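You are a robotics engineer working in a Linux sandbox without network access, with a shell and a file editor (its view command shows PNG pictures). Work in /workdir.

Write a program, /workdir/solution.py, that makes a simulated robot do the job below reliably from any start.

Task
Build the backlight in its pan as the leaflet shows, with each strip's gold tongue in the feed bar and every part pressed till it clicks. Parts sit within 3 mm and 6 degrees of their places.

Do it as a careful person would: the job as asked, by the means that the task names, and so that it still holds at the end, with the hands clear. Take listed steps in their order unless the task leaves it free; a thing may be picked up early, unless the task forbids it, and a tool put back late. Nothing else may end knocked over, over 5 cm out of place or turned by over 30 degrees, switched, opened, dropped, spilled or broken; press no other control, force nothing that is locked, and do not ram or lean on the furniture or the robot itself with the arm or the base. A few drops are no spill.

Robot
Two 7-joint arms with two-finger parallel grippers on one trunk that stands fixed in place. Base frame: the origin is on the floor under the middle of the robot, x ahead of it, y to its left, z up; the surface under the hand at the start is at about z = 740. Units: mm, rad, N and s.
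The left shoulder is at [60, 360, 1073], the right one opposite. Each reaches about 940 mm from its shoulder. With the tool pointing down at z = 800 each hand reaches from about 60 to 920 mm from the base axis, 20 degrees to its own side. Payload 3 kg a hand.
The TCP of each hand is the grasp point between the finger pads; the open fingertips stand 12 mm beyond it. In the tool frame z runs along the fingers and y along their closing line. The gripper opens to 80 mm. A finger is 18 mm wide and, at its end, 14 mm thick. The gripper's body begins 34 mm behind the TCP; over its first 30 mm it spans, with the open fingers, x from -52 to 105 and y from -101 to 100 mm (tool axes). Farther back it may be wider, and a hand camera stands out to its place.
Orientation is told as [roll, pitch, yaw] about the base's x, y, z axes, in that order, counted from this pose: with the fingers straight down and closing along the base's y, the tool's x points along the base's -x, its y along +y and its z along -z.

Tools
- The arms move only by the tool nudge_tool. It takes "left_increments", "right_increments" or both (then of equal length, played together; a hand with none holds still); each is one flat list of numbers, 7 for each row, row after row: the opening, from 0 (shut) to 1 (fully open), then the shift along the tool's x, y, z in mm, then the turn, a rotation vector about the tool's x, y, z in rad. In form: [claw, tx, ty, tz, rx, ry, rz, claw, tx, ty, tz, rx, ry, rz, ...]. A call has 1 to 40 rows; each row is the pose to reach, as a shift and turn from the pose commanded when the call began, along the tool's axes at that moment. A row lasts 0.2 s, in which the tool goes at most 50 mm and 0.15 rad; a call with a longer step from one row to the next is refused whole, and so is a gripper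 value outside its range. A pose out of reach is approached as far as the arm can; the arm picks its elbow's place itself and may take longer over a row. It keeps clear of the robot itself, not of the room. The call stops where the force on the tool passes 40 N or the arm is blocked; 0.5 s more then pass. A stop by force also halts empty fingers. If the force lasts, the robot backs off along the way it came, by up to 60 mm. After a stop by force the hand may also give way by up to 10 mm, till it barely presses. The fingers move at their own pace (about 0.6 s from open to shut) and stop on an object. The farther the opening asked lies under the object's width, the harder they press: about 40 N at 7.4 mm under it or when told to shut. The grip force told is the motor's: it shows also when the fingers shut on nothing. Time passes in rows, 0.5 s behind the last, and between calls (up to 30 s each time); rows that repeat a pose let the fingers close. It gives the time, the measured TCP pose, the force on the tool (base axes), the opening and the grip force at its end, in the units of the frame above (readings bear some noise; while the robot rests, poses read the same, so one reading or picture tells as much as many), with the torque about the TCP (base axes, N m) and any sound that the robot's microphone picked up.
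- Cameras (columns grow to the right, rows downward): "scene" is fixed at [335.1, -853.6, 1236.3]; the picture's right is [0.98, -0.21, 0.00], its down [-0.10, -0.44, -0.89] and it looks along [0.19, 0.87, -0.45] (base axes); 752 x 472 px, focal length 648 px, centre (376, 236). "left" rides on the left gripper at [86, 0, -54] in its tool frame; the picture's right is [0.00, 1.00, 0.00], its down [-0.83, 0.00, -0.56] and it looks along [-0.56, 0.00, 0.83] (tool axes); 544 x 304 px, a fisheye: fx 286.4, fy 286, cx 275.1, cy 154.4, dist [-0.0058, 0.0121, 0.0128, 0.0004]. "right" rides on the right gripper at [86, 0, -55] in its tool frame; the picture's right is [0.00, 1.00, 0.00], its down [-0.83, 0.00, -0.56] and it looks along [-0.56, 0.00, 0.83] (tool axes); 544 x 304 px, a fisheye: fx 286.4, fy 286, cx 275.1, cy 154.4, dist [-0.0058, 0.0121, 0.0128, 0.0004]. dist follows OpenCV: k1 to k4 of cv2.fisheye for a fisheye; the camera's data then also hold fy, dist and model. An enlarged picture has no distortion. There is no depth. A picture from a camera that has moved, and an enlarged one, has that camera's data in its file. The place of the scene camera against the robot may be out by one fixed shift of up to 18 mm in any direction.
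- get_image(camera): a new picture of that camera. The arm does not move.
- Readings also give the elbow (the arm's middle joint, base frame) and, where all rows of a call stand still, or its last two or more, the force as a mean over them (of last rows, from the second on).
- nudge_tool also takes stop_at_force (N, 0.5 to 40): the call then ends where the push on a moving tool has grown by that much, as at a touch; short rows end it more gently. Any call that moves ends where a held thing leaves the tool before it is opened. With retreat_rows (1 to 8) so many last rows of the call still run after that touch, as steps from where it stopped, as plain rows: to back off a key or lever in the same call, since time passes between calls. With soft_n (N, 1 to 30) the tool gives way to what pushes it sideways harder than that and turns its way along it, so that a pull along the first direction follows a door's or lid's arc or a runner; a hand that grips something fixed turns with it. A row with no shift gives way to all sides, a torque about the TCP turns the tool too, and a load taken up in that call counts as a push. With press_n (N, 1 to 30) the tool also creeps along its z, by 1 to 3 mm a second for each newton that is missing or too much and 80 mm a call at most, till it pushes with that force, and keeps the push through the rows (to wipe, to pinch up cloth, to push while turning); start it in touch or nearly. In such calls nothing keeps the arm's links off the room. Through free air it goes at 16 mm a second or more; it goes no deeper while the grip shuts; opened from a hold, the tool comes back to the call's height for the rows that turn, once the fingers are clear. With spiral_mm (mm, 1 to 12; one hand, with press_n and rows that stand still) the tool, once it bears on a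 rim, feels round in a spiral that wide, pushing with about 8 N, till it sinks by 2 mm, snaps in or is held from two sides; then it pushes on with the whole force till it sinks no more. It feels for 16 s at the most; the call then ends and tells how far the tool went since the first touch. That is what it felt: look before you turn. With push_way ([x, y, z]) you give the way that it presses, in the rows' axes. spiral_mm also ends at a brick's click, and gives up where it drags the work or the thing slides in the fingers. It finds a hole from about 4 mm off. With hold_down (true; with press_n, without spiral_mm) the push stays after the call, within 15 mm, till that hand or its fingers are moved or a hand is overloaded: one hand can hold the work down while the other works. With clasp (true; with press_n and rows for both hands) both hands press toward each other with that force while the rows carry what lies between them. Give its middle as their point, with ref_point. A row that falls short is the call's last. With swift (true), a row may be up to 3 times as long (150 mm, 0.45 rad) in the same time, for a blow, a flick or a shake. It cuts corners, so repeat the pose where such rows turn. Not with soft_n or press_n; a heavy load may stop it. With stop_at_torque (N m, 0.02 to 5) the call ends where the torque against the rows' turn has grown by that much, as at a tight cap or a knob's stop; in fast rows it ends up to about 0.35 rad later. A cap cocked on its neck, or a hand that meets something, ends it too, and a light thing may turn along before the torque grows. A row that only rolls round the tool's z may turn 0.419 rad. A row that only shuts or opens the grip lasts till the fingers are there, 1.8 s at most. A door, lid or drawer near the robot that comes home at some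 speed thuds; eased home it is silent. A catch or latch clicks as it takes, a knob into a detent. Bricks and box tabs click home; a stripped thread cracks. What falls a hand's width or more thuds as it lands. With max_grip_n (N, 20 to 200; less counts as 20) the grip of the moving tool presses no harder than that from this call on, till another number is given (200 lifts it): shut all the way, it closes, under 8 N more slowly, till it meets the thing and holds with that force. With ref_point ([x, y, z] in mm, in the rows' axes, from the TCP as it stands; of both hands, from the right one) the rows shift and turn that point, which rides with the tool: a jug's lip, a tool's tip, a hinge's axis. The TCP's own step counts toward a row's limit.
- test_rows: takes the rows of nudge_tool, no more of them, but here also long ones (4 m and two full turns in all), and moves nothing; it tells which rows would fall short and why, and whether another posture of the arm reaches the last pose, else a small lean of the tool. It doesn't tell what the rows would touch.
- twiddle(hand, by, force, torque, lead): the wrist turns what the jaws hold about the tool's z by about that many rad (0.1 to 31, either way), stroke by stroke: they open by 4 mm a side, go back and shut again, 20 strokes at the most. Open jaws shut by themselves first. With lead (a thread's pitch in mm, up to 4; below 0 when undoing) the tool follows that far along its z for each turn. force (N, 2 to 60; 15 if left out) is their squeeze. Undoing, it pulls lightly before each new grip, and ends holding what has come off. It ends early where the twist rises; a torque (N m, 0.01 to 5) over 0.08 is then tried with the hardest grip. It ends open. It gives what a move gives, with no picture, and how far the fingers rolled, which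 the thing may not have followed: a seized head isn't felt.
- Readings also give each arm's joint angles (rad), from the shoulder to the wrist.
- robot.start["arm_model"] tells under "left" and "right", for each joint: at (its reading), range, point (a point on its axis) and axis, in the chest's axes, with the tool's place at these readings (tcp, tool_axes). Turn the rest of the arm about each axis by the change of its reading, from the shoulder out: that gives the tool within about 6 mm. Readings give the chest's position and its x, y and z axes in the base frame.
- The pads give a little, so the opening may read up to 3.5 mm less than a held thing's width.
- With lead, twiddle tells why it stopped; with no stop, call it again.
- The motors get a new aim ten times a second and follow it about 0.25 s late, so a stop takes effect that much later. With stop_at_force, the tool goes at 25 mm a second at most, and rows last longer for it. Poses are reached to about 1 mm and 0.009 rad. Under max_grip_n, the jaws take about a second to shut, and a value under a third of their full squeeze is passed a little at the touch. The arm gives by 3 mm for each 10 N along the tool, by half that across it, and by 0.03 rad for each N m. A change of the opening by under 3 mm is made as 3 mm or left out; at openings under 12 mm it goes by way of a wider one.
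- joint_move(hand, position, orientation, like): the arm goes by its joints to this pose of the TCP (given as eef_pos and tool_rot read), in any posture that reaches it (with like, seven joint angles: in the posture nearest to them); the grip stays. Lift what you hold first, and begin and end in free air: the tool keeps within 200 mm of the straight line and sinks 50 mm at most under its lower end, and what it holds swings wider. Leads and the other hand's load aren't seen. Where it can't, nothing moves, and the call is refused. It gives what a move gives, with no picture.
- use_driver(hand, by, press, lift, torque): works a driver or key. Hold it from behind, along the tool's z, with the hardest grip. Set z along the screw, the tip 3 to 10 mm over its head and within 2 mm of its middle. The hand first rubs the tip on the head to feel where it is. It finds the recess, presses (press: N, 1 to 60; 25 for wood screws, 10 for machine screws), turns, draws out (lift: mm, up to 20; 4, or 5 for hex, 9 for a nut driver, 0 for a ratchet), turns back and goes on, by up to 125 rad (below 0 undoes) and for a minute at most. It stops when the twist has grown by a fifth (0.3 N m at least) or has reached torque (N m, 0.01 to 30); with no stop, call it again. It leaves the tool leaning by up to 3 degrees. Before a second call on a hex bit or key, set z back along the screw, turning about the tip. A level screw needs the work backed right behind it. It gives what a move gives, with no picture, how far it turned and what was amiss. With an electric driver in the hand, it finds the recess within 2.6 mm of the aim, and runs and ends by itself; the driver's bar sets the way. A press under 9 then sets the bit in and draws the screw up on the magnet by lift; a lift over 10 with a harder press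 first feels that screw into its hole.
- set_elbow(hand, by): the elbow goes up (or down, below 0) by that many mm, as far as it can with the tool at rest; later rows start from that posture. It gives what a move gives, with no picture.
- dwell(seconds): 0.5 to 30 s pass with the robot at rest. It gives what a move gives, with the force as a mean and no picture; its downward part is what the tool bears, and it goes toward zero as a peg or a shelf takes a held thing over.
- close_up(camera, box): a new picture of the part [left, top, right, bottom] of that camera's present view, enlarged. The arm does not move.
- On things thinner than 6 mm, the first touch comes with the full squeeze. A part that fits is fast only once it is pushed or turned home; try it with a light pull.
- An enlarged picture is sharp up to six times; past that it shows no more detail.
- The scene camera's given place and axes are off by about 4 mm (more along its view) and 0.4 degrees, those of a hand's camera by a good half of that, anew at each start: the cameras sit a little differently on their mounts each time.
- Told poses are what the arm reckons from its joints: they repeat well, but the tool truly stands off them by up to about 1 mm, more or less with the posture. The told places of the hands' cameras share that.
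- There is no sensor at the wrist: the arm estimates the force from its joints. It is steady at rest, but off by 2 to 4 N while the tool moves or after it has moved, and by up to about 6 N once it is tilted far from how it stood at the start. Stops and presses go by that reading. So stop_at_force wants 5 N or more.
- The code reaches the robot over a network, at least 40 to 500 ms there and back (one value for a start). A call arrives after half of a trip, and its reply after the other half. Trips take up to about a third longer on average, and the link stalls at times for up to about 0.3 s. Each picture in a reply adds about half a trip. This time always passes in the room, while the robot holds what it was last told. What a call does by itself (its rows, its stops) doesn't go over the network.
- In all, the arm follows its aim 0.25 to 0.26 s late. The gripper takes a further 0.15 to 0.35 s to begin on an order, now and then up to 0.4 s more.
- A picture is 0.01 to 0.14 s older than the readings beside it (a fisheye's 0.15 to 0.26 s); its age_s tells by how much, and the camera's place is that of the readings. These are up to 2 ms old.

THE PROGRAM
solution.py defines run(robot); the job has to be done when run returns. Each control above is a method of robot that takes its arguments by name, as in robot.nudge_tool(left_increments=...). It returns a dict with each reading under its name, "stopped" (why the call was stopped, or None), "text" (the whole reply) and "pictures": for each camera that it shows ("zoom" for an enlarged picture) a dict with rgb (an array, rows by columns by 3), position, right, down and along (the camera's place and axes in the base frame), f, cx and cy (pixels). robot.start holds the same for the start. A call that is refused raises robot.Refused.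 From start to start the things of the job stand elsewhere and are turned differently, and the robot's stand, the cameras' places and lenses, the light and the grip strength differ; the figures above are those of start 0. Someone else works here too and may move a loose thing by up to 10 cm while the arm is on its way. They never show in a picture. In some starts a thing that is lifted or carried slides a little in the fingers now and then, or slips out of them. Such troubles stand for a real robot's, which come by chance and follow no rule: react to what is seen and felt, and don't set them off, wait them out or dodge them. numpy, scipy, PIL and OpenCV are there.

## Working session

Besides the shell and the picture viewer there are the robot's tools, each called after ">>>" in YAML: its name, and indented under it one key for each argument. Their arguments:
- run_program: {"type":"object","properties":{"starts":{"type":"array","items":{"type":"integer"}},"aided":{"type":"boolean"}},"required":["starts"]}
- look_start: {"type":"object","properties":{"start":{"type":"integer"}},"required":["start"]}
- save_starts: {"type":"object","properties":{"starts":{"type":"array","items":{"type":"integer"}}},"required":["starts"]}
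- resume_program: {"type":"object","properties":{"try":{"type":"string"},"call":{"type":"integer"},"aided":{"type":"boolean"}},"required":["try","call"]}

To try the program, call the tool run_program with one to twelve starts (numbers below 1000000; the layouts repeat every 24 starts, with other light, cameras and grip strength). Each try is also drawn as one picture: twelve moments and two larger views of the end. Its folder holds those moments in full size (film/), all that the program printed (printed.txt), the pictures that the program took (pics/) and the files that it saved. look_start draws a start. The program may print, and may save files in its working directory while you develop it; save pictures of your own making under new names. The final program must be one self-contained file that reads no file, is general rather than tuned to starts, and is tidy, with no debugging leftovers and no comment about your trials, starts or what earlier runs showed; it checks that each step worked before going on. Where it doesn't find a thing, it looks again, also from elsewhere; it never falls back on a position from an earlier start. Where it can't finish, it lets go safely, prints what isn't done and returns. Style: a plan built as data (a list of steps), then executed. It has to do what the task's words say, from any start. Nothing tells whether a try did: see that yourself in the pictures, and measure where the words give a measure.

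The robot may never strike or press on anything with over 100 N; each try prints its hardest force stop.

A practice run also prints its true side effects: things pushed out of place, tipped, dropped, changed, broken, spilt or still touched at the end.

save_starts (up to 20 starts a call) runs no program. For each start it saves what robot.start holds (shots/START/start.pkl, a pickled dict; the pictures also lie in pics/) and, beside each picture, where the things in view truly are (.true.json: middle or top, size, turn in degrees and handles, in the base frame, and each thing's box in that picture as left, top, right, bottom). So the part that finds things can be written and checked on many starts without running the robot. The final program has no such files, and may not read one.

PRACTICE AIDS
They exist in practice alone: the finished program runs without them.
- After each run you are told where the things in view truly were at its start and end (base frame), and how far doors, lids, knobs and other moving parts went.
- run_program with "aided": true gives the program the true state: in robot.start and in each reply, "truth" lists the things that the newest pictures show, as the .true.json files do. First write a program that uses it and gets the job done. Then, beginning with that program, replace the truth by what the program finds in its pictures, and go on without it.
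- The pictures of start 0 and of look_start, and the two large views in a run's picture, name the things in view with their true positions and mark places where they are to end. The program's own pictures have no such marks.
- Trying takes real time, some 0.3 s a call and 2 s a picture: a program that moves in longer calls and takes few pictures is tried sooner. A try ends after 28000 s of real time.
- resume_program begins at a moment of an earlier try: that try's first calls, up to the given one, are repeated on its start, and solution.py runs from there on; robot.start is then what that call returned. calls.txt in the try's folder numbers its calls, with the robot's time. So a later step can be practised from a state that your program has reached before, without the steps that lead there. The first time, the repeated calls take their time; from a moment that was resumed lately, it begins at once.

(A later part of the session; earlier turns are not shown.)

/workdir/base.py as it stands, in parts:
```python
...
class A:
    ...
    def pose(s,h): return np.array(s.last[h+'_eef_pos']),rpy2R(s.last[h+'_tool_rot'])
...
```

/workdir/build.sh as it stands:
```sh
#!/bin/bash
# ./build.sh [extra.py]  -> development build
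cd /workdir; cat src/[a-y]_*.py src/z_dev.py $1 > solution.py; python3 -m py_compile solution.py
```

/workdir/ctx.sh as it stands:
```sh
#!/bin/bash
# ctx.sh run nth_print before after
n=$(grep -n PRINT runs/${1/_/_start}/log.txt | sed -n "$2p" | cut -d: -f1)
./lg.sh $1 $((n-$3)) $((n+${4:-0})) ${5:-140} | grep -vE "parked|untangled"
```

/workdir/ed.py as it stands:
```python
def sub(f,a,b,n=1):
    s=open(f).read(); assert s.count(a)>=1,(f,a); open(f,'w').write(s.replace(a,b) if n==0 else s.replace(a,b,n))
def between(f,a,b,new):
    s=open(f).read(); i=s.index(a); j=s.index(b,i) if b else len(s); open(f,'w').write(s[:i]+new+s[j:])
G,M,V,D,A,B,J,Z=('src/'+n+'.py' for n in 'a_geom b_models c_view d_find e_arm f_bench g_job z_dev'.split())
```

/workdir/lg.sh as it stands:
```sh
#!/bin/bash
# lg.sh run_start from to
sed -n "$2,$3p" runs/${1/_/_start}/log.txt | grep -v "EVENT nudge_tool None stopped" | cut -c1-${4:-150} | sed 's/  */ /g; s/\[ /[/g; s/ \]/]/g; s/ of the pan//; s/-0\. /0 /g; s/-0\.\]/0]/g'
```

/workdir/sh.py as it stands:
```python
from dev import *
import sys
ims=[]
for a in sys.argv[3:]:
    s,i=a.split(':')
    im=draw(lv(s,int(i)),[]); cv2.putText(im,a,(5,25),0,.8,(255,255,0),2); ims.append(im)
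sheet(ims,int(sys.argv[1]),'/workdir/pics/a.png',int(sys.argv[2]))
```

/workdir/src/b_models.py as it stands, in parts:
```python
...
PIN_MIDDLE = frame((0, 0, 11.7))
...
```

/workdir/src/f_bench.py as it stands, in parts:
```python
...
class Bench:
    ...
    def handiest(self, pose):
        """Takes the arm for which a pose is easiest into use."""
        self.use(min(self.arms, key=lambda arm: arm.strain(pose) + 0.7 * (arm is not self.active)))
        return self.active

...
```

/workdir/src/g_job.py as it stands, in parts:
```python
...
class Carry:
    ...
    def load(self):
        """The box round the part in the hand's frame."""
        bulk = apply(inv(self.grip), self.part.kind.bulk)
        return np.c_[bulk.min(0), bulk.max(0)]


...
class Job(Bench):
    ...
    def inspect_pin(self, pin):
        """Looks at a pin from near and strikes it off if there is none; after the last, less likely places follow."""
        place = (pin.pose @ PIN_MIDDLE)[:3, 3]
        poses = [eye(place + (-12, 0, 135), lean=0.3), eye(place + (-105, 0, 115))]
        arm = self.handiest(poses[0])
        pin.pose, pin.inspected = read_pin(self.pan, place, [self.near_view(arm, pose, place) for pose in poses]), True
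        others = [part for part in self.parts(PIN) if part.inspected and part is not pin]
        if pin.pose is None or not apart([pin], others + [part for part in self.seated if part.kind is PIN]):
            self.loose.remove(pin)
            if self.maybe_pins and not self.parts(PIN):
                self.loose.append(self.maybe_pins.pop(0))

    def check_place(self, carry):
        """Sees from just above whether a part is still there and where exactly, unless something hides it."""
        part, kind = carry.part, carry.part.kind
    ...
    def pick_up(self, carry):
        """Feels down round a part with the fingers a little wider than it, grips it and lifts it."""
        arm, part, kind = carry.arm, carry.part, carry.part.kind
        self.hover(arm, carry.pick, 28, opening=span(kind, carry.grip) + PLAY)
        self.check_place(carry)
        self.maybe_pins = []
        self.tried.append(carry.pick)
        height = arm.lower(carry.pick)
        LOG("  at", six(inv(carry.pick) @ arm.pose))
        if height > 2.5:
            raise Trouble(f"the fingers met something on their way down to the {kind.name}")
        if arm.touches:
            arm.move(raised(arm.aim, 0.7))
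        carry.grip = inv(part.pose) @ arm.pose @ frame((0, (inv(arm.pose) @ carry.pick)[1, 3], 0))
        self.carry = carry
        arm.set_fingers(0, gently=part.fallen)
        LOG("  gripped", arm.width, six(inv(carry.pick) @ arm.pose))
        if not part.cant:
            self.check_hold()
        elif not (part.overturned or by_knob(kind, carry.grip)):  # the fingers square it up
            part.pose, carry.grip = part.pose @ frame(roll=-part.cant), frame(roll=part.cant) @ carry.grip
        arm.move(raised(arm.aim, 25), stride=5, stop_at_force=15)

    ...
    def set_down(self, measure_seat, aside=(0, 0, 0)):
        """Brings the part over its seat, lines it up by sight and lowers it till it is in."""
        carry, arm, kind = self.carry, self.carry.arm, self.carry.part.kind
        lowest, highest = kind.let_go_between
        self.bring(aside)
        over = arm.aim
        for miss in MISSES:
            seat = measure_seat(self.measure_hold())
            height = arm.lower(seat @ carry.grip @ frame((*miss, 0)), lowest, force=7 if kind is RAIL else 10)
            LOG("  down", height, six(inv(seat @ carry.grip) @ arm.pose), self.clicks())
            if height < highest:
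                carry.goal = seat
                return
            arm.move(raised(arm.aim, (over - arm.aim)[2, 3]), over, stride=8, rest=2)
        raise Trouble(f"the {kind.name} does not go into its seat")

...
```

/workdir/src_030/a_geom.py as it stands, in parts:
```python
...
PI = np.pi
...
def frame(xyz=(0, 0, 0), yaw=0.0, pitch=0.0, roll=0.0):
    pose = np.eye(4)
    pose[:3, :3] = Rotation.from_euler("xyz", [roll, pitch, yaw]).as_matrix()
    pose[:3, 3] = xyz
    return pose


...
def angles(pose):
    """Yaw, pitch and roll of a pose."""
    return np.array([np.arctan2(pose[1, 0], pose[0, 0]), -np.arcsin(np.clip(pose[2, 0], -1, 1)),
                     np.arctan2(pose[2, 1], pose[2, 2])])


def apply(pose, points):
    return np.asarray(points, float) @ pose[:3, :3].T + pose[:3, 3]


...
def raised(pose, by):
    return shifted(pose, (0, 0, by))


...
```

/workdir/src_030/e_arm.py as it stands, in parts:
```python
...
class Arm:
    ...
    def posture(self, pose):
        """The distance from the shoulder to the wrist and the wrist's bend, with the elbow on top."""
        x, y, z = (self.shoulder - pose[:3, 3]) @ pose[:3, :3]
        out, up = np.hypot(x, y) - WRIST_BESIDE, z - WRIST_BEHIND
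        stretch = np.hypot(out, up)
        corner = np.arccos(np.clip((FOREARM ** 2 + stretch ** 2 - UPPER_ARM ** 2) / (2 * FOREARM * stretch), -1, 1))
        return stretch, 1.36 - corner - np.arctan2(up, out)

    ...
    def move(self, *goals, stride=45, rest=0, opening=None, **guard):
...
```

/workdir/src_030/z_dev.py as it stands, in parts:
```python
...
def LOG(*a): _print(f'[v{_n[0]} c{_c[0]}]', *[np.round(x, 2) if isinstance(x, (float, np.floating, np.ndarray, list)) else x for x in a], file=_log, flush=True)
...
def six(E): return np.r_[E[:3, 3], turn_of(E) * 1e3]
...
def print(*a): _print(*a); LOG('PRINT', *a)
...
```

```bash
cd /workdir && grep -h -B3 "does not get to its goal" runs/022_start12/log.txt runs/022_start2/log.txt runs/028_start146/log.txt | sed 's/  */ /g' | cut -c1-150 | head -24; sed -n 168,174p runs/032_start201/calls.txt | tr '\n' ';'; cat > e2.py <<'E'
def main(job):
    arm = job.arms[0]
    print(apply(inv(job.pan), arm.pose[:3, 3]), angles(arm.pose), arm.joints, arm.posture(arm.pose))
    goal = job.pan @ frame((48, -85, 45))
    goal = raised(goal, (arm.pose - goal)[2, 3])
    for k in range(4):
        error = inv(arm.pose) @ goal
        arm.move(arm.aim @ error, stride=5, rest=2, stop_at_force=12)
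        print(six(inv(goal) @ arm.pose), arm.joints, _last[0]['text'][:260].replace('\n', ' | ') if k == 0 else '')
E
python mkres.py 032_201 57 e2.py
```

```text
[v69 c304] gripped 12.0 [ 0.01 -0.66 0.15 -6.14 0.97 6.59]
[v70 c308] hold [ 0.05 0. 0.05 0. -0. 0. ] 0.77
[v70 c308] holder [-0. 0. 0.] 0.0 0.4
[v70 c312] PRINT support pin at (-48, 75) of the pan: the right arm does not get to its goal
--
[v56 c188] pre [ 0.43 -0.33 0.45 0. 0. -0. ] 0.82
[v56 c193] at [ 0.31 0.4 -0.4 -0.69 -3. 2.9 ]
[v56 c194] gripped 11.8 [ 0. 0.51 0.14 -0. -0. 0. ]
[v56 c198] PRINT support pin at (0, -5) of the pan: the left arm does not get to its goal
--
[v81 c316] pre [ 0.99 -0.03 0.13 -0. -0. 0. ] 0.93
[v81 c320] at [ 0.49 -0. 0.25 -2.09 -2.99 -3.14]
[v81 c321] gripped 11.8 [-0.07 -0.14 -0.07 4.61 -6. 3.67]
[v81 c325] PRINT support pin at (-48, 75) of the pan: the left arm does not get to its goal
--
[v79 c374] pre [ 0.08 0.03 0.07 0. 0. -0. ] 0.76
[v79 c379] at [-0.12 0.01 -0.33 4.3 4. -2.47]
[v79 c380] gripped 12.4 [ 0.14 -0.06 -0. -0. -0. 0. ]
[v79 c384] PRINT support pin at (0, -5) of the pan: the left arm does not get to its goal
168 324.5 s close_up;169 325.8 s nudge_tool;170 327.0 s nudge_tool;171 328.2 s nudge_tool;172 329.4 s nudge_tool;173 331.6 s nudge_tool;174 333.6 s nudge_tool;
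```

>>> resume_program:
  try: "032_start201"
  call: 178

```text
start 201: the program ran to its end; ended at 345 s after 7 calls; force stops 0; side effects: none; picture: runs/033_start201/film.png
truly, at the start (base frame, mm): green feed bar middle [519.0, 190.0, 769.0], turned 0.0 degrees; short light strip middle [689.0, 254.0, 768.0], turned 0.0 degrees; short light strip middle [689.0, 300.0, 768.0], turned 180.0 degrees; short light strip middle [689.0, 346.0, 768.0], turned 0.0 degrees; short light strip middle [689.0, -134.0, 768.0], turned 180.0 degrees; white support pin middle [554.0, -37.0, 763.0], turned 97.0 degrees; white support pin middle [546.0, -83.0, 763.0], turned -39.0 degrees; white support pin middle [488.0, 25.0, 763.0], turned -128.0 degrees; white support pin middle [536.0, -188.0, 763.0], turned 76.0 degrees; white support pin middle [565.0, -221.0, 763.0], turned -11.0 degrees; black end rail middle [685.0, -172.0, 758.0], turned 83.0 degrees; black end rail middle [696.0, -228.0, 758.0], turned -94.0 degrees; green polish jar middle [522.0, 412.0, 769.0], turned -90.0 degrees; red screen brush middle [518.0, 472.0, 785.0], turned -90.0 degrees; blue screen spray middle [522.0, -290.0, 795.0], turned -90.0 degrees; purple screen cloth middle [663.0, -350.0, 759.0], its own corners [[595.0, -259.0, 759.0], [668.0, -342.0, 741.0], [716.0, -396.0, 741.0], [691.0, -247.0, 740.0]], 24% lying open
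truly, at the end (base frame, mm): green feed bar middle [519.0, 190.0, 769.0], turned 0.0 degrees; short light strip middle [689.0, 254.0, 768.0], turned 0.0 degrees; short light strip middle [689.0, 300.0, 768.0], turned 180.0 degrees; short light strip middle [689.0, 346.0, 768.0], turned 0.0 degrees; short light strip middle [689.0, -134.0, 768.0], turned 180.0 degrees; white support pin middle [555.0, -23.0, 759.0], turned 176.0 degrees; white support pin middle [543.0, -56.0, 759.0], turned -151.0 degrees; white support pin middle [488.0, 25.0, 763.0], turned -128.0 degrees; white support pin middle [733.0, 135.0, 768.0], turned 123.0 degrees; white support pin middle [722.0, -74.0, 763.0], turned -162.0 degrees; black end rail middle [685.0, -172.0, 758.0], turned 83.0 degrees; black end rail middle [696.0, -228.0, 758.0], turned -94.0 degrees; backlight pan middle [685.0, 60.0, 765.0], turned -90.0 degrees; green job board middle [757.0, 60.0, 752.0], turned -90.0 degrees; backlight leaflet middle [932.0, 60.0, 885.0], turned -90.0 degrees; orange dust blower middle [832.0, -305.0, 792.0], turned -90.0 degrees
[ 40.31 -93.59  62.02] [ 0.01  0.   -0.  ] [ 2.85 -1.64 -1.61  1.24 -1.62  1.52  0.94] (np.float64(655.7076456563747), np.float64(0.9004849614589404))
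[-6.49 -8.79  0.1  -2.02  3.99 12.09] [ 2.86 -1.64 -1.61  1.23 -1.62  1.52  0.94] t: 342.8 | left_eef_pos: [339.1, 478.0, 1049.6] | left_tool_rot: [-0.003, -0.002, 0.005] | left_ft_force: [-0.6, -2.0, -0.7] | left_ft_torque: [0.05, 0.07, -0.02] | left_gripper_width: 0.0 | left_finger_force: 27.6 | left_joint angles: [0.274, -0.953, -0.625, 2.791, -0.524,
[-6.29 -9.99  0.   -2.    4.    2.09] [ 2.86 -1.64 -1.61  1.23 -1.62  1.52  0.95] 
[-5.39 -9.89  0.   -2.01  4.    3.09] [ 2.86 -1.64 -1.61  1.23 -1.62  1.52  0.94] 
[ -4.29 -10.19   0.1   -2.01   4.     3.09] [ 2.86 -1.64 -1.61  1.22 -1.62  1.52  0.94] 
seated 0 real 11 cpu 1
```

```bash
cd /workdir && python - <<'E'
from ed import *
sub(J,'''        arm = self.handiest(poses[0])
        pin.pose, pin.inspected''','''        arm, stem_up = self.handiest(poses[0]), pin.pose[2, 2] < -0.5
        pin.pose, pin.inspected''')
sub(J,'''                self.loose.append(self.maybe_pins.pop(0))
''','''                self.loose.append(self.maybe_pins.pop(0))
        elif stem_up and not pin.fallen:  # on its tip, a pin has much the same outline as on its stem
            pin.pose = pin.pose @ PIN_MIDDLE @ frame(pitch=PI) @ inv(PIN_MIDDLE)
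''')
sub(J,'''        LOG("  gripped",''','''        LOG("  joints", arm.side, arm.joints)
        LOG("  gripped",''')
sub(J,'''        over = arm.aim
        for miss''','''        over = arm.aim
        LOG("  joints", arm.side, arm.joints)
        for miss''')
E
python - <<'E'
import pickle,numpy as np
s=pickle.load(open('/workdir/shots/0/start.pkl','rb'))
for h in('left','right'): print(np.round(s['arm_model'][h]['range'],2).tolist())
E
./build.sh
```

```text
[[-2.86, 2.86], [-1.73, 1.73], [-2.86, 2.86], [0.1, 3.04], [-2.86, 2.86], [-0.58, 3.12], [-3.65, 2.08]]
[[-2.86, 2.86], [-1.73, 1.73], [-2.86, 2.86], [0.1, 3.04], [-2.86, 2.86], [-0.58, 3.12], [-3.65, 2.08]]
```

>>> run_program:
  starts: [252,253,254,255,256,257,258,259,260,261,262,263]

```text
start 252: the program ran to its end; ended at 933 s after 505 calls; force stops 0; side effects: none; picture: runs/034_start252/film.png
truly, at the start (base frame, mm): green feed bar middle [369.0, 140.0, 769.0], turned 0.0 degrees; short light strip middle [539.0, 204.0, 768.0], turned 0.0 degrees; short light strip middle [539.0, 250.0, 768.0], turned -180.0 degrees; short light strip middle [539.0, 296.0, 768.0], turned 0.0 degrees; short light strip middle [539.0, -184.0, 768.0], turned -180.0 degrees; white support pin middle [406.0, -104.0, 763.0], turned 84.0 degrees; white support pin middle [382.0, -168.0, 763.0], turned -114.0 degrees; white support pin middle [342.0, -10.0, 763.0], turned 113.0 degrees; white support pin middle [406.0, 30.0, 763.0], turned 9.0 degrees; white support pin middle [377.0, 2.0, 763.0], turned 18.0 degrees; black end rail middle [537.0, -232.0, 758.0], turned -90.0 degrees; black end rail middle [537.0, -278.0, 758.0], turned -90.0 degrees; backlight leaflet middle [782.0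, 10.0, 885.0], turned -90.0 degrees; green polish jar middle [372.0, 362.0, 769.0], turned -90.0 degrees; red screen brush middle [368.0, 422.0, 785.0], turned -90.0 degrees; orange dust blower middle [682.0, -355.0, 792.0], turned -90.0 degrees
truly, at the end (base frame, mm): green feed bar middle [535.0, 137.0, 765.0], turned 90.0 degrees; short light strip middle [463.0, 9.0, 768.0], turned -90.0 degrees; short light strip middle [559.0, 9.0, 768.0], turned -90.0 degrees; short light strip middle [607.0, 9.0, 768.0], turned -90.0 degrees; short light strip middle [511.0, 9.0, 768.0], turned -90.0 degrees; white support pin middle [583.0, -74.0, 768.0], turned 84.0 degrees; white support pin middle [487.0, 86.0, 768.0], turned -81.0 degrees; white support pin middle [487.0, -74.0, 768.0], turned 47.0 degrees; white support pin middle [583.0, 86.0, 768.0], turned 9.0 degrees; white support pin middle [535.0, 6.0, 768.0], turned -58.0 degrees; black end rail middle [535.0, 162.0, 776.0], turned -90.0 degrees; black end rail middle [535.0, -141.0, 776.0], turned -90.0 degrees; red screen brush middle [368.0, 422.0, 785.0], turned -90.0 degrees; yellow swab tube middle [368.0, -398.0, 780.0], turned -90.0 degrees; blue screen spray middle [372.0, -340.0, 795.0], turned -90.0 degrees; green polish jar middle [372.0, 362.0, 769.0], turned -90.0 degrees
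support pin at (0, -5) of the pan: the support pin is no longer where it was seen
support pin at (-48, -85) of the pan: the right arm was stopped in row 3 (right hand): the held thing left the tool; the commanded pose is now the measured one
Every part has clicked home.
seated 12 real 1172 cpu 56

start 253: the program ran to its end; ended at 762 s after 429 calls; force stops 0; side effects: none; picture: runs/034_start253/film.png
truly, at the start (base frame, mm): green feed bar middle [519.0, 40.0, 769.0], turned 0.0 degrees; short light strip middle [689.0, 104.0, 768.0], turned 0.0 degrees; short light strip middle [689.0, 150.0, 768.0], turned -180.0 degrees; short light strip middle [689.0, 196.0, 768.0], turned 0.0 degrees; short light strip middle [689.0, -284.0, 768.0], turned -180.0 degrees; white support pin middle [543.0, -339.0, 763.0], turned 23.0 degrees; white support pin middle [543.0, -149.0, 763.0], turned 107.0 degrees; white support pin middle [554.0, -375.0, 763.0], turned -3.0 degrees; white support pin middle [514.0, -92.0, 763.0], turned 95.0 degrees; white support pin middle [470.0, -315.0, 746.0], turned -147.0 degrees; black end rail middle [687.0, -332.0, 758.0], turned -90.0 degrees; black end rail middle [687.0, -378.0, 758.0], turned -90.0 degrees; blue screen spray middle [522.0, -440.0, 795.0], turned -90.0 degrees; green polish jar middle [522.0, 262.0, 769.0], turned -90.0 degrees; red screen brush middle [518.0, 322.0, 785.0], turned -90.0 degrees; backlight pan middle [685.0, -90.0, 765.0], turned -90.0 degrees
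truly, at the end (base frame, mm): green feed bar middle [685.0, 37.0, 765.0], turned 90.0 degrees; short light strip middle [613.0, -91.0, 768.0], turned -90.0 degrees; short light strip middle [661.0, -91.0, 768.0], turned -90.0 degrees; short light strip middle [709.0, -91.0, 768.0], turned -90.0 degrees; short light strip middle [757.0, -91.0, 768.0], turned -90.0 degrees; white support pin middle [733.0, -174.0, 768.0], turned -6.0 degrees; white support pin middle [733.0, -14.0, 768.0], turned 106.0 degrees; white support pin middle [637.0, -14.0, 768.0], turned -33.0 degrees; white support pin middle [685.0, -94.0, 768.0], turned 140.0 degrees; white support pin middle [637.0, -174.0, 768.0], turned -10.0 degrees; black end rail middle [685.0, 62.0, 776.0], turned -90.0 degrees; black end rail middle [685.0, -241.0, 776.0], turned -90.0 degrees; yellow swab tube middle [518.0, -498.0, 780.0], turned -90.0 degrees; blue screen spray middle [522.0, -440.0, 795.0], turned -90.0 degrees; red screen brush middle [518.0, 322.0, 785.0], turned -90.0 degrees; grey replacement remote middle [587.0, 555.0, 749.0], turned 2.0 degrees
Every part has clicked home.
seated 12 real 985 cpu 46

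start 254: the program ran to its end; ended at 791 s after 403 calls; force stops 0; side effects: none; picture: runs/034_start254/film.png
truly, at the start (base frame, mm): green feed bar middle [469.0, 140.0, 769.0], turned 0.0 degrees; short light strip middle [639.0, 204.0, 768.0], turned 0.0 degrees; short light strip middle [639.0, 250.0, 768.0], turned 180.0 degrees; short light strip middle [639.0, 296.0, 768.0], turned 0.0 degrees; short light strip middle [639.0, -184.0, 768.0], turned 180.0 degrees; white support pin middle [500.0, 74.0, 763.0], turned 43.0 degrees; white support pin middle [452.0, -111.0, 763.0], turned 104.0 degrees; white support pin middle [468.0, -283.0, 763.0], turned 53.0 degrees; white support pin middle [439.0, -23.0, 763.0], turned -44.0 degrees; white support pin middle [452.0, -82.0, 763.0], turned 60.0 degrees; black end rail middle [716.0, -240.0, 758.0], turned -88.0 degrees; black end rail middle [622.0, -280.0, 758.0], turned 93.0 degrees; green polish jar middle [472.0, 362.0, 769.0], turned -90.0 degrees; backlight pan middle [635.0, 10.0, 765.0], turned -90.0 degrees; backlight leaflet middle [882.0, 10.0, 885.0], turned -90.0 degrees; red screen brush middle [468.0, 422.0, 785.0], turned -90.0 degrees
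truly, at the end (base frame, mm): green feed bar middle [635.0, 137.0, 765.0], turned 90.0 degrees; short light strip middle [563.0, 9.0, 768.0], turned -90.0 degrees; short light strip middle [659.0, 9.0, 768.0], turned -90.0 degrees; short light strip middle [707.0, 9.0, 768.0], turned -90.0 degrees; short light strip middle [611.0, 9.0, 768.0], turned -90.0 degrees; white support pin middle [683.0, 86.0, 768.0], turned 58.0 degrees; white support pin middle [587.0, 86.0, 768.0], turned 118.0 degrees; white support pin middle [587.0, -74.0, 768.0], turned 127.0 degrees; white support pin middle [683.0, -74.0, 768.0], turned -45.0 degrees; white support pin middle [635.0, 6.0, 768.0], turned 14.0 degrees; black end rail middle [635.0, -141.0, 776.0], turned -90.0 degrees; black end rail middle [635.0, 162.0, 776.0], turned 90.0 degrees; red screen brush middle [468.0, 422.0, 785.0], turned -90.0 degrees; yellow swab tube middle [468.0, -398.0, 780.0], turned -90.0 degrees; blue screen spray middle [472.0, -340.0, 795.0], turned -90.0 degrees; green polish jar middle [472.0, 362.0, 769.0], turned -90.0 degrees
Every part has clicked home.
seated 12 real 1040 cpu 48

start 255: the program ran to its end; ended at 708 s after 376 calls; force stops 0; side effects: none; picture: runs/034_start255/film.png
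truly, at the start (base frame, mm): green feed bar middle [419.0, 40.0, 769.0], turned 0.0 degrees; short light strip middle [589.0, 104.0, 768.0], turned 0.0 degrees; short light strip middle [589.0, 150.0, 768.0], turned 180.0 degrees; short light strip middle [589.0, 196.0, 768.0], turned 0.0 degrees; short light strip middle [589.0, -284.0, 768.0], turned 180.0 degrees; white support pin middle [384.0, -214.0, 763.0], turned -179.0 degrees; white support pin middle [411.0, -205.0, 763.0], turned -87.0 degrees; white support pin middle [456.0, -384.0, 763.0], turned 126.0 degrees; white support pin middle [434.0, -83.0, 763.0], turned 38.0 degrees; white support pin middle [461.0, -234.0, 763.0], turned 135.0 degrees; black end rail middle [587.0, -332.0, 758.0], turned -90.0 degrees; black end rail middle [587.0, -378.0, 758.0], turned -90.0 degrees; green polish jar middle [422.0, 262.0, 769.0], turned -90.0 degrees; backlight pan middle [585.0, -90.0, 765.0], turned -90.0 degrees; screen care caddy middle [602.0, 335.0, 755.0], turned -90.0 degrees; red screen brush middle [418.0, 322.0, 785.0], turned -90.0 degrees
truly, at the end (base frame, mm): green feed bar middle [585.0, 37.0, 765.0], turned -90.0 degrees; short light strip middle [513.0, -91.0, 768.0], turned -90.0 degrees; short light strip middle [561.0, -91.0, 768.0], turned -90.0 degrees; short light strip middle [609.0, -92.0, 768.0], turned -90.0 degrees; short light strip middle [657.0, -92.0, 768.0], turned -90.0 degrees; white support pin middle [585.0, -94.0, 768.0], turned -179.0 degrees; white support pin middle [537.0, -14.0, 768.0], turned -27.0 degrees; white support pin middle [537.0, -174.0, 768.0], turned -144.0 degrees; white support pin middle [633.0, -15.0, 768.0], turned 38.0 degrees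; white support pin middle [633.0, -175.0, 768.0], turned 135.0 degrees; black end rail middle [585.0, 62.0, 776.0], turned -90.0 degrees; black end rail middle [585.0, -241.0, 776.0], turned -90.0 degrees; blue screen spray middle [422.0, -440.0, 795.0], turned -90.0 degrees; yellow swab tube middle [418.0, -498.0, 780.0], turned -90.0 degrees; red screen brush middle [418.0, 322.0, 785.0], turned -90.0 degrees; grey replacement remote middle [487.0, 555.0, 749.0], turned 2.0 degrees
Every part has clicked home.
seated 12 real 912 cpu 41

start 256: the program ran to its end; ended at 768 s after 383 calls; force stops 0; side effects: none; picture: runs/034_start256/film.png
truly, at the start (base frame, mm): green feed bar middle [419.0, 90.0, 769.0], turned 0.0 degrees; short light strip middle [589.0, 154.0, 768.0], turned 0.0 degrees; short light strip middle [589.0, 200.0, 768.0], turned -180.0 degrees; short light strip middle [589.0, 246.0, 768.0], turned 0.0 degrees; short light strip middle [589.0, -234.0, 768.0], turned -180.0 degrees; white support pin middle [387.0, -314.0, 763.0], turned -148.0 degrees; white support pin middle [462.0, -292.0, 763.0], turned 171.0 degrees; white support pin middle [453.0, -336.0, 763.0], turned 168.0 degrees; white support pin middle [442.0, -49.0, 763.0], turned 7.0 degrees; white support pin middle [412.0, -33.0, 763.0], turned 161.0 degrees; black end rail middle [587.0, -282.0, 758.0], turned -90.0 degrees; black end rail middle [587.0, -328.0, 758.0], turned -90.0 degrees; green polish jar middle [422.0, 312.0, 769.0], turned -90.0 degrees; red screen brush middle [418.0, 372.0, 785.0], turned -90.0 degrees; blue screen spray middle [422.0, -390.0, 795.0], turned -90.0 degrees; yellow swab tube middle [418.0, -448.0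, 780.0], turned -90.0 degrees
truly, at the end (base frame, mm): green feed bar middle [585.0, 87.0, 765.0], turned -90.0 degrees; short light strip middle [513.0, -41.0, 768.0], turned -90.0 degrees; short light strip middle [609.0, -41.0, 768.0], turned -90.0 degrees; short light strip middle [657.0, -41.0, 768.0], turned -90.0 degrees; short light strip middle [561.0, -41.0, 768.0], turned -90.0 degrees; white support pin middle [537.0, 36.0, 768.0], turned -84.0 degrees; white support pin middle [585.0, -44.0, 768.0], turned 156.0 degrees; white support pin middle [537.0, -124.0, 768.0], turned 79.0 degrees; white support pin middle [633.0, 36.0, 768.0], turned 6.0 degrees; white support pin middle [633.0, -124.0, 768.0], turned 161.0 degrees; black end rail middle [585.0, 112.0, 776.0], turned -90.0 degrees; black end rail middle [585.0, -191.0, 776.0], turned -90.0 degrees; yellow swab tube middle [418.0, -448.0, 780.0], turned -90.0 degrees; blue screen spray middle [422.0, -390.0, 795.0], turned -90.0 degrees; red screen brush middle [418.0, 372.0, 785.0], turned -90.0 degrees; green polish jar middle [422.0, 312.0, 769.0], turned -90.0 degrees
Every part has clicked home.
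seated 12 real 981 cpu 42

start 257: the program ran to its end; ended at 1030 s after 503 calls; force stops 0; side effects: none; picture: runs/034_start257/film.png
truly, at the start (base frame, mm): green feed bar middle [419.0, 40.0, 769.0], turned 0.0 degrees; short light strip middle [589.0, 104.0, 768.0], turned 0.0 degrees; short light strip middle [589.0, 150.0, 768.0], turned -180.0 degrees; short light strip middle [589.0, 196.0, 768.0], turned 0.0 degrees; short light strip middle [589.0, -284.0, 768.0], turned -180.0 degrees; white support pin middle [388.0, 59.0, 763.0], turned -114.0 degrees; white support pin middle [419.0, -80.0, 763.0], turned -137.0 degrees; white support pin middle [461.0, -54.0, 763.0], turned -88.0 degrees; white support pin middle [384.0, -87.0, 763.0], turned 110.0 degrees; white support pin middle [427.0, -347.0, 763.0], turned 138.0 degrees; black end rail middle [587.0, -332.0, 758.0], turned -90.0 degrees; black end rail middle [587.0, -378.0, 758.0], turned -90.0 degrees; blue screen spray middle [422.0, -440.0, 795.0], turned -90.0 degrees; screen care caddy middle [602.0, 335.0, 755.0], turned -90.0 degrees; green polish jar middle [422.0, 262.0, 769.0], turned -90.0 degrees; yellow swab tube middle [418.0, -498.0, 780.0], turned -90.0 degrees
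truly, at the end (base frame, mm): green feed bar middle [585.0, 37.0, 765.0], turned -90.0 degrees; short light strip middle [513.0, -91.0, 768.0], turned -90.0 degrees; short light strip middle [561.0, -91.0, 768.0], turned -90.0 degrees; short light strip middle [609.0, -91.0, 768.0], turned -90.0 degrees; short light strip middle [657.0, -91.0, 768.0], turned -90.0 degrees; white support pin middle [537.0, -14.0, 768.0], turned -114.0 degrees; white support pin middle [633.0, -174.0, 768.0], turned -136.0 degrees; white support pin middle [633.0, -14.0, 768.0], turned -86.0 degrees; white support pin middle [585.0, -94.0, 768.0], turned 115.0 degrees; white support pin middle [537.0, -174.0, 768.0], turned 94.0 degrees; black end rail middle [588.0, 79.0, 763.0], turned -89.0 degrees; black end rail middle [587.0, -378.0, 758.0], turned -90.0 degrees; blue screen spray middle [422.0, -440.0, 795.0], turned -90.0 degrees; yellow swab tube middle [418.0, -498.0, 780.0], turned -90.0 degrees; red screen brush middle [418.0, 322.0, 785.0], turned -90.0 degrees; grey replacement remote middle [487.0, 555.0, 749.0], turned 2.0 degrees
end rail at (0, 152) of the pan: the right arm was stopped in row 16 (right hand): the held thing left the tool; the commanded pose is now the measured one
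end rail at (0, 152) of the pan: the fingers met something on their way down to the end rail
end rail at (0, 152) of the pan: the fingers met something on their way down to the end rail
end rail at (0, 152) of the pan: the fingers met something on their way down to the end rail
end rail at (0, 152) of the pan: the fingers met something on their way down to the end rail
end rail at (0, 152) of the pan: the fingers met something on their way down to the end rail
Not done: end rail at (0, 152) of the pan; end rail at (0, -152) of the pan
seated 10 real 1205 cpu 64

start 258: the program ran to its end; ended at 869 s after 478 calls; force stops 0; side effects: none; picture: runs/034_start258/film.png
truly, at the start (base frame, mm): green feed bar middle [319.0, 140.0, 769.0], turned 0.0 degrees; short light strip middle [489.0, 204.0, 768.0], turned 0.0 degrees; short light strip middle [489.0, 250.0, 768.0], turned 180.0 degrees; short light strip middle [489.0, 296.0, 768.0], turned 0.0 degrees; short light strip middle [489.0, -184.0, 768.0], turned 180.0 degrees; white support pin middle [319.0, 7.0, 763.0], turned -4.0 degrees; white support pin middle [342.0, -103.0, 763.0], turned -137.0 degrees; white support pin middle [319.0, -249.0, 763.0], turned 68.0 degrees; white support pin middle [371.0, -253.0, 763.0], turned -162.0 degrees; white support pin middle [304.0, -75.0, 763.0], turned 130.0 degrees; black end rail middle [487.0, -232.0, 758.0], turned -90.0 degrees; black end rail middle [487.0, -278.0, 758.0], turned -90.0 degrees; screen care caddy middle [502.0, 435.0, 755.0], turned -90.0 degrees; green polish jar middle [322.0, 362.0, 769.0], turned -90.0 degrees; red screen brush middle [318.0, 422.0, 785.0], turned -90.0 degrees; orange dust blower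 middle [632.0, -355.0, 792.0], turned -90.0 degrees
truly, at the end (base frame, mm): green feed bar middle [485.0, 136.0, 765.0], turned 90.0 degrees; short light strip middle [413.0, 8.0, 768.0], turned -90.0 degrees; short light strip middle [461.0, 8.0, 768.0], turned -90.0 degrees; short light strip middle [557.0, 8.0, 768.0], turned -90.0 degrees; short light strip middle [509.0, 8.0, 768.0], turned -90.0 degrees; white support pin middle [485.0, 5.0, 768.0], turned -49.0 degrees; white support pin middle [533.0, 85.0, 768.0], turned -138.0 degrees; white support pin middle [437.0, -75.0, 768.0], turned 113.0 degrees; white support pin middle [533.0, -75.0, 768.0], turned -176.0 degrees; white support pin middle [437.0, 85.0, 768.0], turned 99.0 degrees; black end rail middle [485.0, 162.0, 776.0], turned -90.0 degrees; black end rail middle [485.0, -141.0, 776.0], turned -90.0 degrees; red screen brush middle [318.0, 422.0, 785.0], turned -90.0 degrees; yellow swab tube middle [318.0, -398.0, 780.0], turned -90.0 degrees; blue screen spray middle [322.0, -340.0, 795.0], turned -90.0 degrees; green polish jar middle [322.0, 362.0, 769.0], turned -90.0 degrees
end rail at (0, 152) of the pan: the end rail does not go into its seat
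Every part has clicked home.
seated 12 real 1093 cpu 46

start 259: the program ran to its end; ended at 692 s after 369 calls; force stops 0; side effects: none; picture: runs/034_start259/film.png
truly, at the start (base frame, mm): green feed bar middle [519.0, 140.0, 769.0], turned 0.0 degrees; short light strip middle [689.0, 204.0, 768.0], turned 0.0 degrees; short light strip middle [689.0, 250.0, 768.0], turned 180.0 degrees; short light strip middle [689.0, 296.0, 768.0], turned 0.0 degrees; short light strip middle [689.0, -184.0, 768.0], turned 180.0 degrees; white support pin middle [507.0, 10.0, 763.0], turned -168.0 degrees; white support pin middle [563.0, 116.0, 763.0], turned 121.0 degrees; white support pin middle [560.0, 60.0, 763.0], turned -174.0 degrees; white support pin middle [536.0, -233.0, 763.0], turned -61.0 degrees; white support pin middle [559.0, -12.0, 763.0], turned -33.0 degrees; black end rail middle [687.0, -232.0, 758.0], turned -90.0 degrees; black end rail middle [687.0, -278.0, 758.0], turned -90.0 degrees; blue screen spray middle [522.0, -340.0, 795.0], turned -90.0 degrees; red screen brush middle [518.0, 422.0, 785.0], turned -90.0 degrees; yellow swab tube middle [518.0, -398.0, 780.0], turned -90.0 degrees; green polish jar middle [522.0, 362.0, 769.0], turned -90.0 degrees
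truly, at the end (base frame, mm): green feed bar middle [685.0, 136.0, 765.0], turned 90.0 degrees; short light strip middle [613.0, 9.0, 768.0], turned -90.0 degrees; short light strip middle [709.0, 8.0, 768.0], turned -90.0 degrees; short light strip middle [757.0, 8.0, 768.0], turned -90.0 degrees; short light strip middle [661.0, 9.0, 768.0], turned -90.0 degrees; white support pin middle [637.0, 86.0, 768.0], turned 175.0 degrees; white support pin middle [733.0, 85.0, 768.0], turned 121.0 degrees; white support pin middle [685.0, 5.0, 768.0], turned -173.0 degrees; white support pin middle [637.0, -74.0, 768.0], turned -12.0 degrees; white support pin middle [733.0, -75.0, 768.0], turned -28.0 degrees; black end rail middle [685.0, 162.0, 776.0], turned -90.0 degrees; black end rail middle [685.0, -141.0, 776.0], turned -90.0 degrees; red screen brush middle [518.0, 422.0, 785.0], turned -90.0 degrees; yellow swab tube middle [518.0, -398.0, 780.0], turned -90.0 degrees; blue screen spray middle [522.0, -340.0, 795.0], turned -90.0 degrees; green polish jar middle [522.0, 362.0, 769.0], turned -90.0 degrees
Every part has clicked home.
seated 12 real 888 cpu 42

start 260: the program ran to its end; ended at 725 s after 359 calls; force stops 0; side effects: none; picture: runs/034_start260/film.png
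truly, at the start (base frame, mm): green feed bar middle [419.0, 90.0, 769.0], turned 0.0 degrees; short light strip middle [589.0, 154.0, 768.0], turned 0.0 degrees; short light strip middle [589.0, 200.0, 768.0], turned -180.0 degrees; short light strip middle [589.0, 246.0, 768.0], turned 0.0 degrees; short light strip middle [589.0, -234.0, 768.0], turned -180.0 degrees; white support pin middle [425.0, 214.0, 763.0], turned -114.0 degrees; white support pin middle [467.0, -282.0, 763.0], turned -90.0 degrees; white support pin middle [390.0, -233.0, 763.0], turned -101.0 degrees; white support pin middle [396.0, -283.0, 763.0], turned 175.0 degrees; white support pin middle [387.0, -337.0, 763.0], turned -165.0 degrees; black end rail middle [587.0, -282.0, 758.0], turned -90.0 degrees; black end rail middle [587.0, -328.0, 758.0], turned -90.0 degrees; blue screen spray middle [422.0, -390.0, 795.0], turned -90.0 degrees; purple screen cloth middle [563.0, -450.0, 759.0], its own corners [[495.0, -359.0, 759.0], [568.0, -441.0, 741.0], [616.0, -495.0, 741.0], [592.0, -347.0, 740.0]], 24% lying open; yellow swab tube middle [418.0, -448.0, 780.0], turned -90.0 degrees; orange dust blower middle [732.0, -405.0, 792.0], turned -90.0 degrees
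truly, at the end (base frame, mm): green feed bar middle [585.0, 87.0, 765.0], turned -90.0 degrees; short light strip middle [513.0, -41.0, 768.0], turned -90.0 degrees; short light strip middle [609.0, -41.0, 768.0], turned -90.0 degrees; short light strip middle [657.0, -41.0, 768.0], turned -90.0 degrees; short light strip middle [561.0, -41.0, 768.0], turned -90.0 degrees; white support pin middle [633.0, 36.0, 768.0], turned -157.0 degrees; white support pin middle [633.0, -124.0, 768.0], turned -104.0 degrees; white support pin middle [585.0, -44.0, 768.0], turned -101.0 degrees; white support pin middle [537.0, 36.0, 768.0], turned 114.0 degrees; white support pin middle [537.0, -124.0, 768.0], turned -100.0 degrees; black end rail middle [585.0, 112.0, 776.0], turned -90.0 degrees; black end rail middle [585.0, -191.0, 776.0], turned -90.0 degrees; yellow swab tube middle [418.0, -448.0, 780.0], turned -90.0 degrees; blue screen spray middle [422.0, -390.0, 795.0], turned -90.0 degrees; red screen brush middle [418.0, 372.0, 785.0], turned -90.0 degrees; green polish jar middle [422.0, 312.0, 769.0], turned -90.0 degrees
Every part has clicked home.
seated 12 real 939 cpu 43

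start 261: the program ran to its end; ended at 703 s after 390 calls; force stops 0; side effects: none; picture: runs/034_start261/film.png
truly, at the start (base frame, mm): green feed bar middle [319.0, 140.0, 769.0], turned 0.0 degrees; short light strip middle [489.0, 204.0, 768.0], turned 0.0 degrees; short light strip middle [489.0, 250.0, 768.0], turned -180.0 degrees; short light strip middle [489.0, 296.0, 768.0], turned 0.0 degrees; short light strip middle [489.0, -184.0, 768.0], turned -180.0 degrees; white support pin middle [287.0, 116.0, 763.0], turned -25.0 degrees; white support pin middle [352.0, -259.0, 763.0], turned 22.0 degrees; white support pin middle [284.0, 76.0, 763.0], turned 84.0 degrees; white support pin middle [328.0, -93.0, 763.0], turned 107.0 degrees; white support pin middle [287.0, -47.0, 763.0], turned -174.0 degrees; black end rail middle [487.0, -232.0, 758.0], turned -90.0 degrees; black end rail middle [487.0, -278.0, 758.0], turned -90.0 degrees; orange dust blower middle [632.0, -355.0, 792.0], turned -90.0 degrees; backlight leaflet middle [732.0, 10.0, 885.0], turned -90.0 degrees; green polish jar middle [322.0, 362.0, 769.0], turned -90.0 degrees; screen care caddy middle [502.0, 435.0, 755.0], turned -90.0 degrees
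truly, at the end (base frame, mm): green feed bar middle [485.0, 136.0, 765.0], turned 90.0 degrees; short light strip middle [413.0, 8.0, 768.0], turned -90.0 degrees; short light strip middle [509.0, 8.0, 768.0], turned -90.0 degrees; short light strip middle [557.0, 8.0, 768.0], turned -90.0 degrees; short light strip middle [461.0, 8.0, 768.0], turned -90.0 degrees; white support pin middle [437.0, 85.0, 768.0], turned -25.0 degrees; white support pin middle [437.0, -75.0, 768.0], turned -9.0 degrees; white support pin middle [533.0, 85.0, 768.0], turned 84.0 degrees; white support pin middle [485.0, 5.0, 768.0], turned 31.0 degrees; white support pin middle [533.0, -75.0, 768.0], turned -173.0 degrees; black end rail middle [485.0, 162.0, 776.0], turned -90.0 degrees; black end rail middle [485.0, -141.0, 776.0], turned 90.0 degrees; red screen brush middle [318.0, 422.0, 785.0], turned -90.0 degrees; yellow swab tube middle [318.0, -398.0, 780.0], turned -90.0 degrees; blue screen spray middle [322.0, -340.0, 795.0], turned -90.0 degrees; green polish jar middle [322.0, 362.0, 769.0], turned -90.0 degrees
Every part has clicked home.
seated 12 real 909 cpu 43

start 262: the program ran to its end; ended at 809 s after 413 calls; force stops 0; side effects: none; picture: runs/034_start262/film.png
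truly, at the start (base frame, mm): green feed bar middle [469.0, 90.0, 769.0], turned 0.0 degrees; short light strip middle [639.0, 154.0, 768.0], turned 0.0 degrees; short light strip middle [639.0, 200.0, 768.0], turned -180.0 degrees; short light strip middle [639.0, 246.0, 768.0], turned 0.0 degrees; short light strip middle [639.0, -234.0, 768.0], turned -180.0 degrees; white support pin middle [499.0, -172.0, 763.0], turned 137.0 degrees; white support pin middle [456.0, -159.0, 763.0], turned 93.0 degrees; white support pin middle [452.0, -314.0, 763.0], turned 86.0 degrees; white support pin middle [445.0, -30.0, 763.0], turned 42.0 degrees; white support pin middle [507.0, -42.0, 763.0], turned -94.0 degrees; black end rail middle [637.0, -282.0, 758.0], turned -90.0 degrees; black end rail middle [637.0, -328.0, 758.0], turned -90.0 degrees; red screen brush middle [468.0, 372.0, 785.0], turned -90.0 degrees; green polish jar middle [472.0, 312.0, 769.0], turned -90.0 degrees; screen care caddy middle [652.0, 385.0, 755.0], turned -90.0 degrees; backlight pan middle [635.0, -40.0, 765.0], turned -90.0 degrees
truly, at the end (base frame, mm): green feed bar middle [635.0, 87.0, 765.0], turned 90.0 degrees; short light strip middle [563.0, -41.0, 768.0], turned -90.0 degrees; short light strip middle [611.0, -41.0, 768.0], turned -90.0 degrees; short light strip middle [659.0, -41.0, 768.0], turned -90.0 degrees; short light strip middle [707.0, -41.0, 768.0], turned -90.0 degrees; white support pin middle [683.0, -124.0, 768.0], turned 136.0 degrees; white support pin middle [587.0, -124.0, 768.0], turned 107.0 degrees; white support pin middle [587.0, 36.0, 768.0], turned 159.0 degrees; white support pin middle [635.0, -44.0, 768.0], turned 42.0 degrees;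 white support pin middle [683.0, 36.0, 768.0], turned -95.0 degrees; black end rail middle [635.0, 112.0, 776.0], turned -90.0 degrees; black end rail middle [635.0, -191.0, 776.0], turned -90.0 degrees; yellow swab tube middle [468.0, -448.0, 780.0], turned -90.0 degrees; blue screen spray middle [472.0, -390.0, 795.0], turned -90.0 degrees; red screen brush middle [468.0, 372.0, 785.0], turned -90.0 degrees; green polish jar middle [472.0, 312.0, 769.0], turned -90.0 degrees
Every part has clicked home.
seated 12 real 957 cpu 51

start 263: the program ran to its end; ended at 701 s after 382 calls; force stops 0; side effects: none; picture: runs/034_start263/film.png
truly, at the start (base frame, mm): green feed bar middle [419.0, -10.0, 769.0], turned 0.0 degrees; short light strip middle [589.0, 54.0, 768.0], turned 0.0 degrees; short light strip middle [589.0, 100.0, 768.0], turned -180.0 degrees; short light strip middle [589.0, 146.0, 768.0], turned 0.0 degrees; short light strip middle [589.0, -334.0, 768.0], turned -180.0 degrees; white support pin middle [384.0, -315.0, 763.0], turned -165.0 degrees; white support pin middle [387.0, -410.0, 763.0], turned -78.0 degrees; white support pin middle [451.0, -89.0, 763.0], turned 31.0 degrees; white support pin middle [430.0, -417.0, 763.0], turned 164.0 degrees; white support pin middle [412.0, -293.0, 763.0], turned 7.0 degrees; black end rail middle [587.0, -382.0, 758.0], turned -90.0 degrees; black end rail middle [587.0, -428.0, 758.0], turned -90.0 degrees; green polish jar middle [422.0, 212.0, 769.0], turned -90.0 degrees; red screen brush middle [418.0, 272.0, 785.0], turned -90.0 degrees; blue screen spray middle [422.0, -490.0, 795.0], turned -90.0 degrees; backlight pan middle [585.0, -140.0, 765.0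], turned -90.0 degrees
truly, at the end (base frame, mm): green feed bar middle [585.0, -13.0, 765.0], turned -90.0 degrees; short light strip middle [513.0, -141.0, 768.0], turned -90.0 degrees; short light strip middle [657.0, -141.0, 768.0], turned -90.0 degrees; short light strip middle [561.0, -141.0, 768.0], turned -90.0 degrees; short light strip middle [609.0, -141.0, 768.0], turned -90.0 degrees; white support pin middle [633.0, -224.0, 768.0], turned -168.0 degrees; white support pin middle [585.0, -144.0, 768.0], turned -32.0 degrees; white support pin middle [633.0, -64.0, 768.0], turned 30.0 degrees; white support pin middle [537.0, -224.0, 768.0], turned 45.0 degrees; white support pin middle [537.0, -64.0, 768.0], turned -98.0 degrees; black end rail middle [585.0, 12.0, 776.0], turned -90.0 degrees; black end rail middle [585.0, -291.0, 776.0], turned -90.0 degrees; blue screen spray middle [422.0, -490.0, 795.0], turned -90.0 degrees; yellow swab tube middle [418.0, -548.0, 780.0], turned -90.0 degrees; grey replacement remote middle [487.0, 505.0, 749.0], turned 2.0 degrees; red screen brush middle [418.0, 272.0, 785.0], turned -90.0 degrees
Every part has clicked home.
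seated 12 real 913 cpu 41
```

```bash
cd /workdir && ./ctx.sh 034_257 1 5 40 150 | grep -v " pan \|joints"
```

```text
[v52 c340] pre [0.46 -0.52 -0.27 0.07 1.68 -0.7] 0.92
[v52 c349] at [0.25 -0.63 -0.02 -0.08 -1.68 1.66]
[v52 c350] gripped 13.5 [0. -0.53 0.2 0. -2. 0.]
[v52 c352] PRINT end rail at (0, 152): the right arm was stopped in row 16 (right hand): the held thing left the tool; the commanded pose i
[v62 c373] survey rail(2,-288,0) rail(2,172,7)
[v62 c373] end rail at (0, 152)
[v62 c373] option 129.67 left [-12. 10.76] [-9.67 171.83 20.33 0.01 0.] [-12. 160.16 28.76 0. 0]
[v63 c376] pre [-0.26 0.21 0.06 0.1 -2.66 2.45] 0.92
[v63 c381] at [0.01 -0.2 17.56 -5.08 -0.48 8.12]
[v63 c381] PRINT end rail at (0, 152): the fingers met something on their way down to the end rail
[v73 c403] survey rail(1,-289,0) rail(2,172,6)
[v73 c403] end rail at (0, 152)
[v73 c404] option 139.78 left [-40. 10.23] [-37.85 171.51 20.02 0.01 0] [-40. 160.73 28.23 0. 0]
[v74 c407] pre [0.13 0.35 0.35 0.14 -3.03 0.12] 0.88
[v74 c410] at [0.43 0.22 17.6 -3.16 1.01 -1.5]
[v74 c410] PRINT end rail at (0, 152): the fingers met something on their way down to the end rail
[v84 c432] survey rail(2,-288,0) rail(2,173,6)
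[v84 c432] end rail at (0, 152)
[v84 c433] option 143.39 left [12. 9.89] [14.43 172.26 19.75 -3.13 0.] [12. 161.07 27.89 -3.14 0.]
[v85 c437] pre [-0.71 -0.21 0.21 -0.03 -3.06 -1.2] 0.9
[v85 c442] at [0.25 0.43 18.37 4.96 4.84 4.17]
[v85 c442] PRINT end rail at (0, 152): the fingers met something on their way down to the end rail
[v95 c466] survey rail(2,-289,0) rail(2,172,6)
[v95 c466] end rail at (0, 152)
[v95 c467] option 116.09 left [40. 11.22] [42.23 172.14 20.17 -3.13 0] [40. 159.61 29.22 -3.14 0.]
[v96 c471] pre [-0.36 -0.95 0.01 0.09 -1.9 0.41] 0.69
[v96 c472] at [-0.51 -0.97 18.56 -1.91 1.07 -1.52]
[v96 c472] PRINT end rail at (0, 152): the fingers met something on their way down to the end rail
[v106 c495] survey rail(2,-289,0) rail(2,173,6)
[v106 c495] end rail at (0, 152)
```

```bash
cd /workdir && python sh.py 3 500 034_257:63 034_257:85 034_257:58 034_257:60 034_257:62 034_257:52
```

```text
(no output)
```

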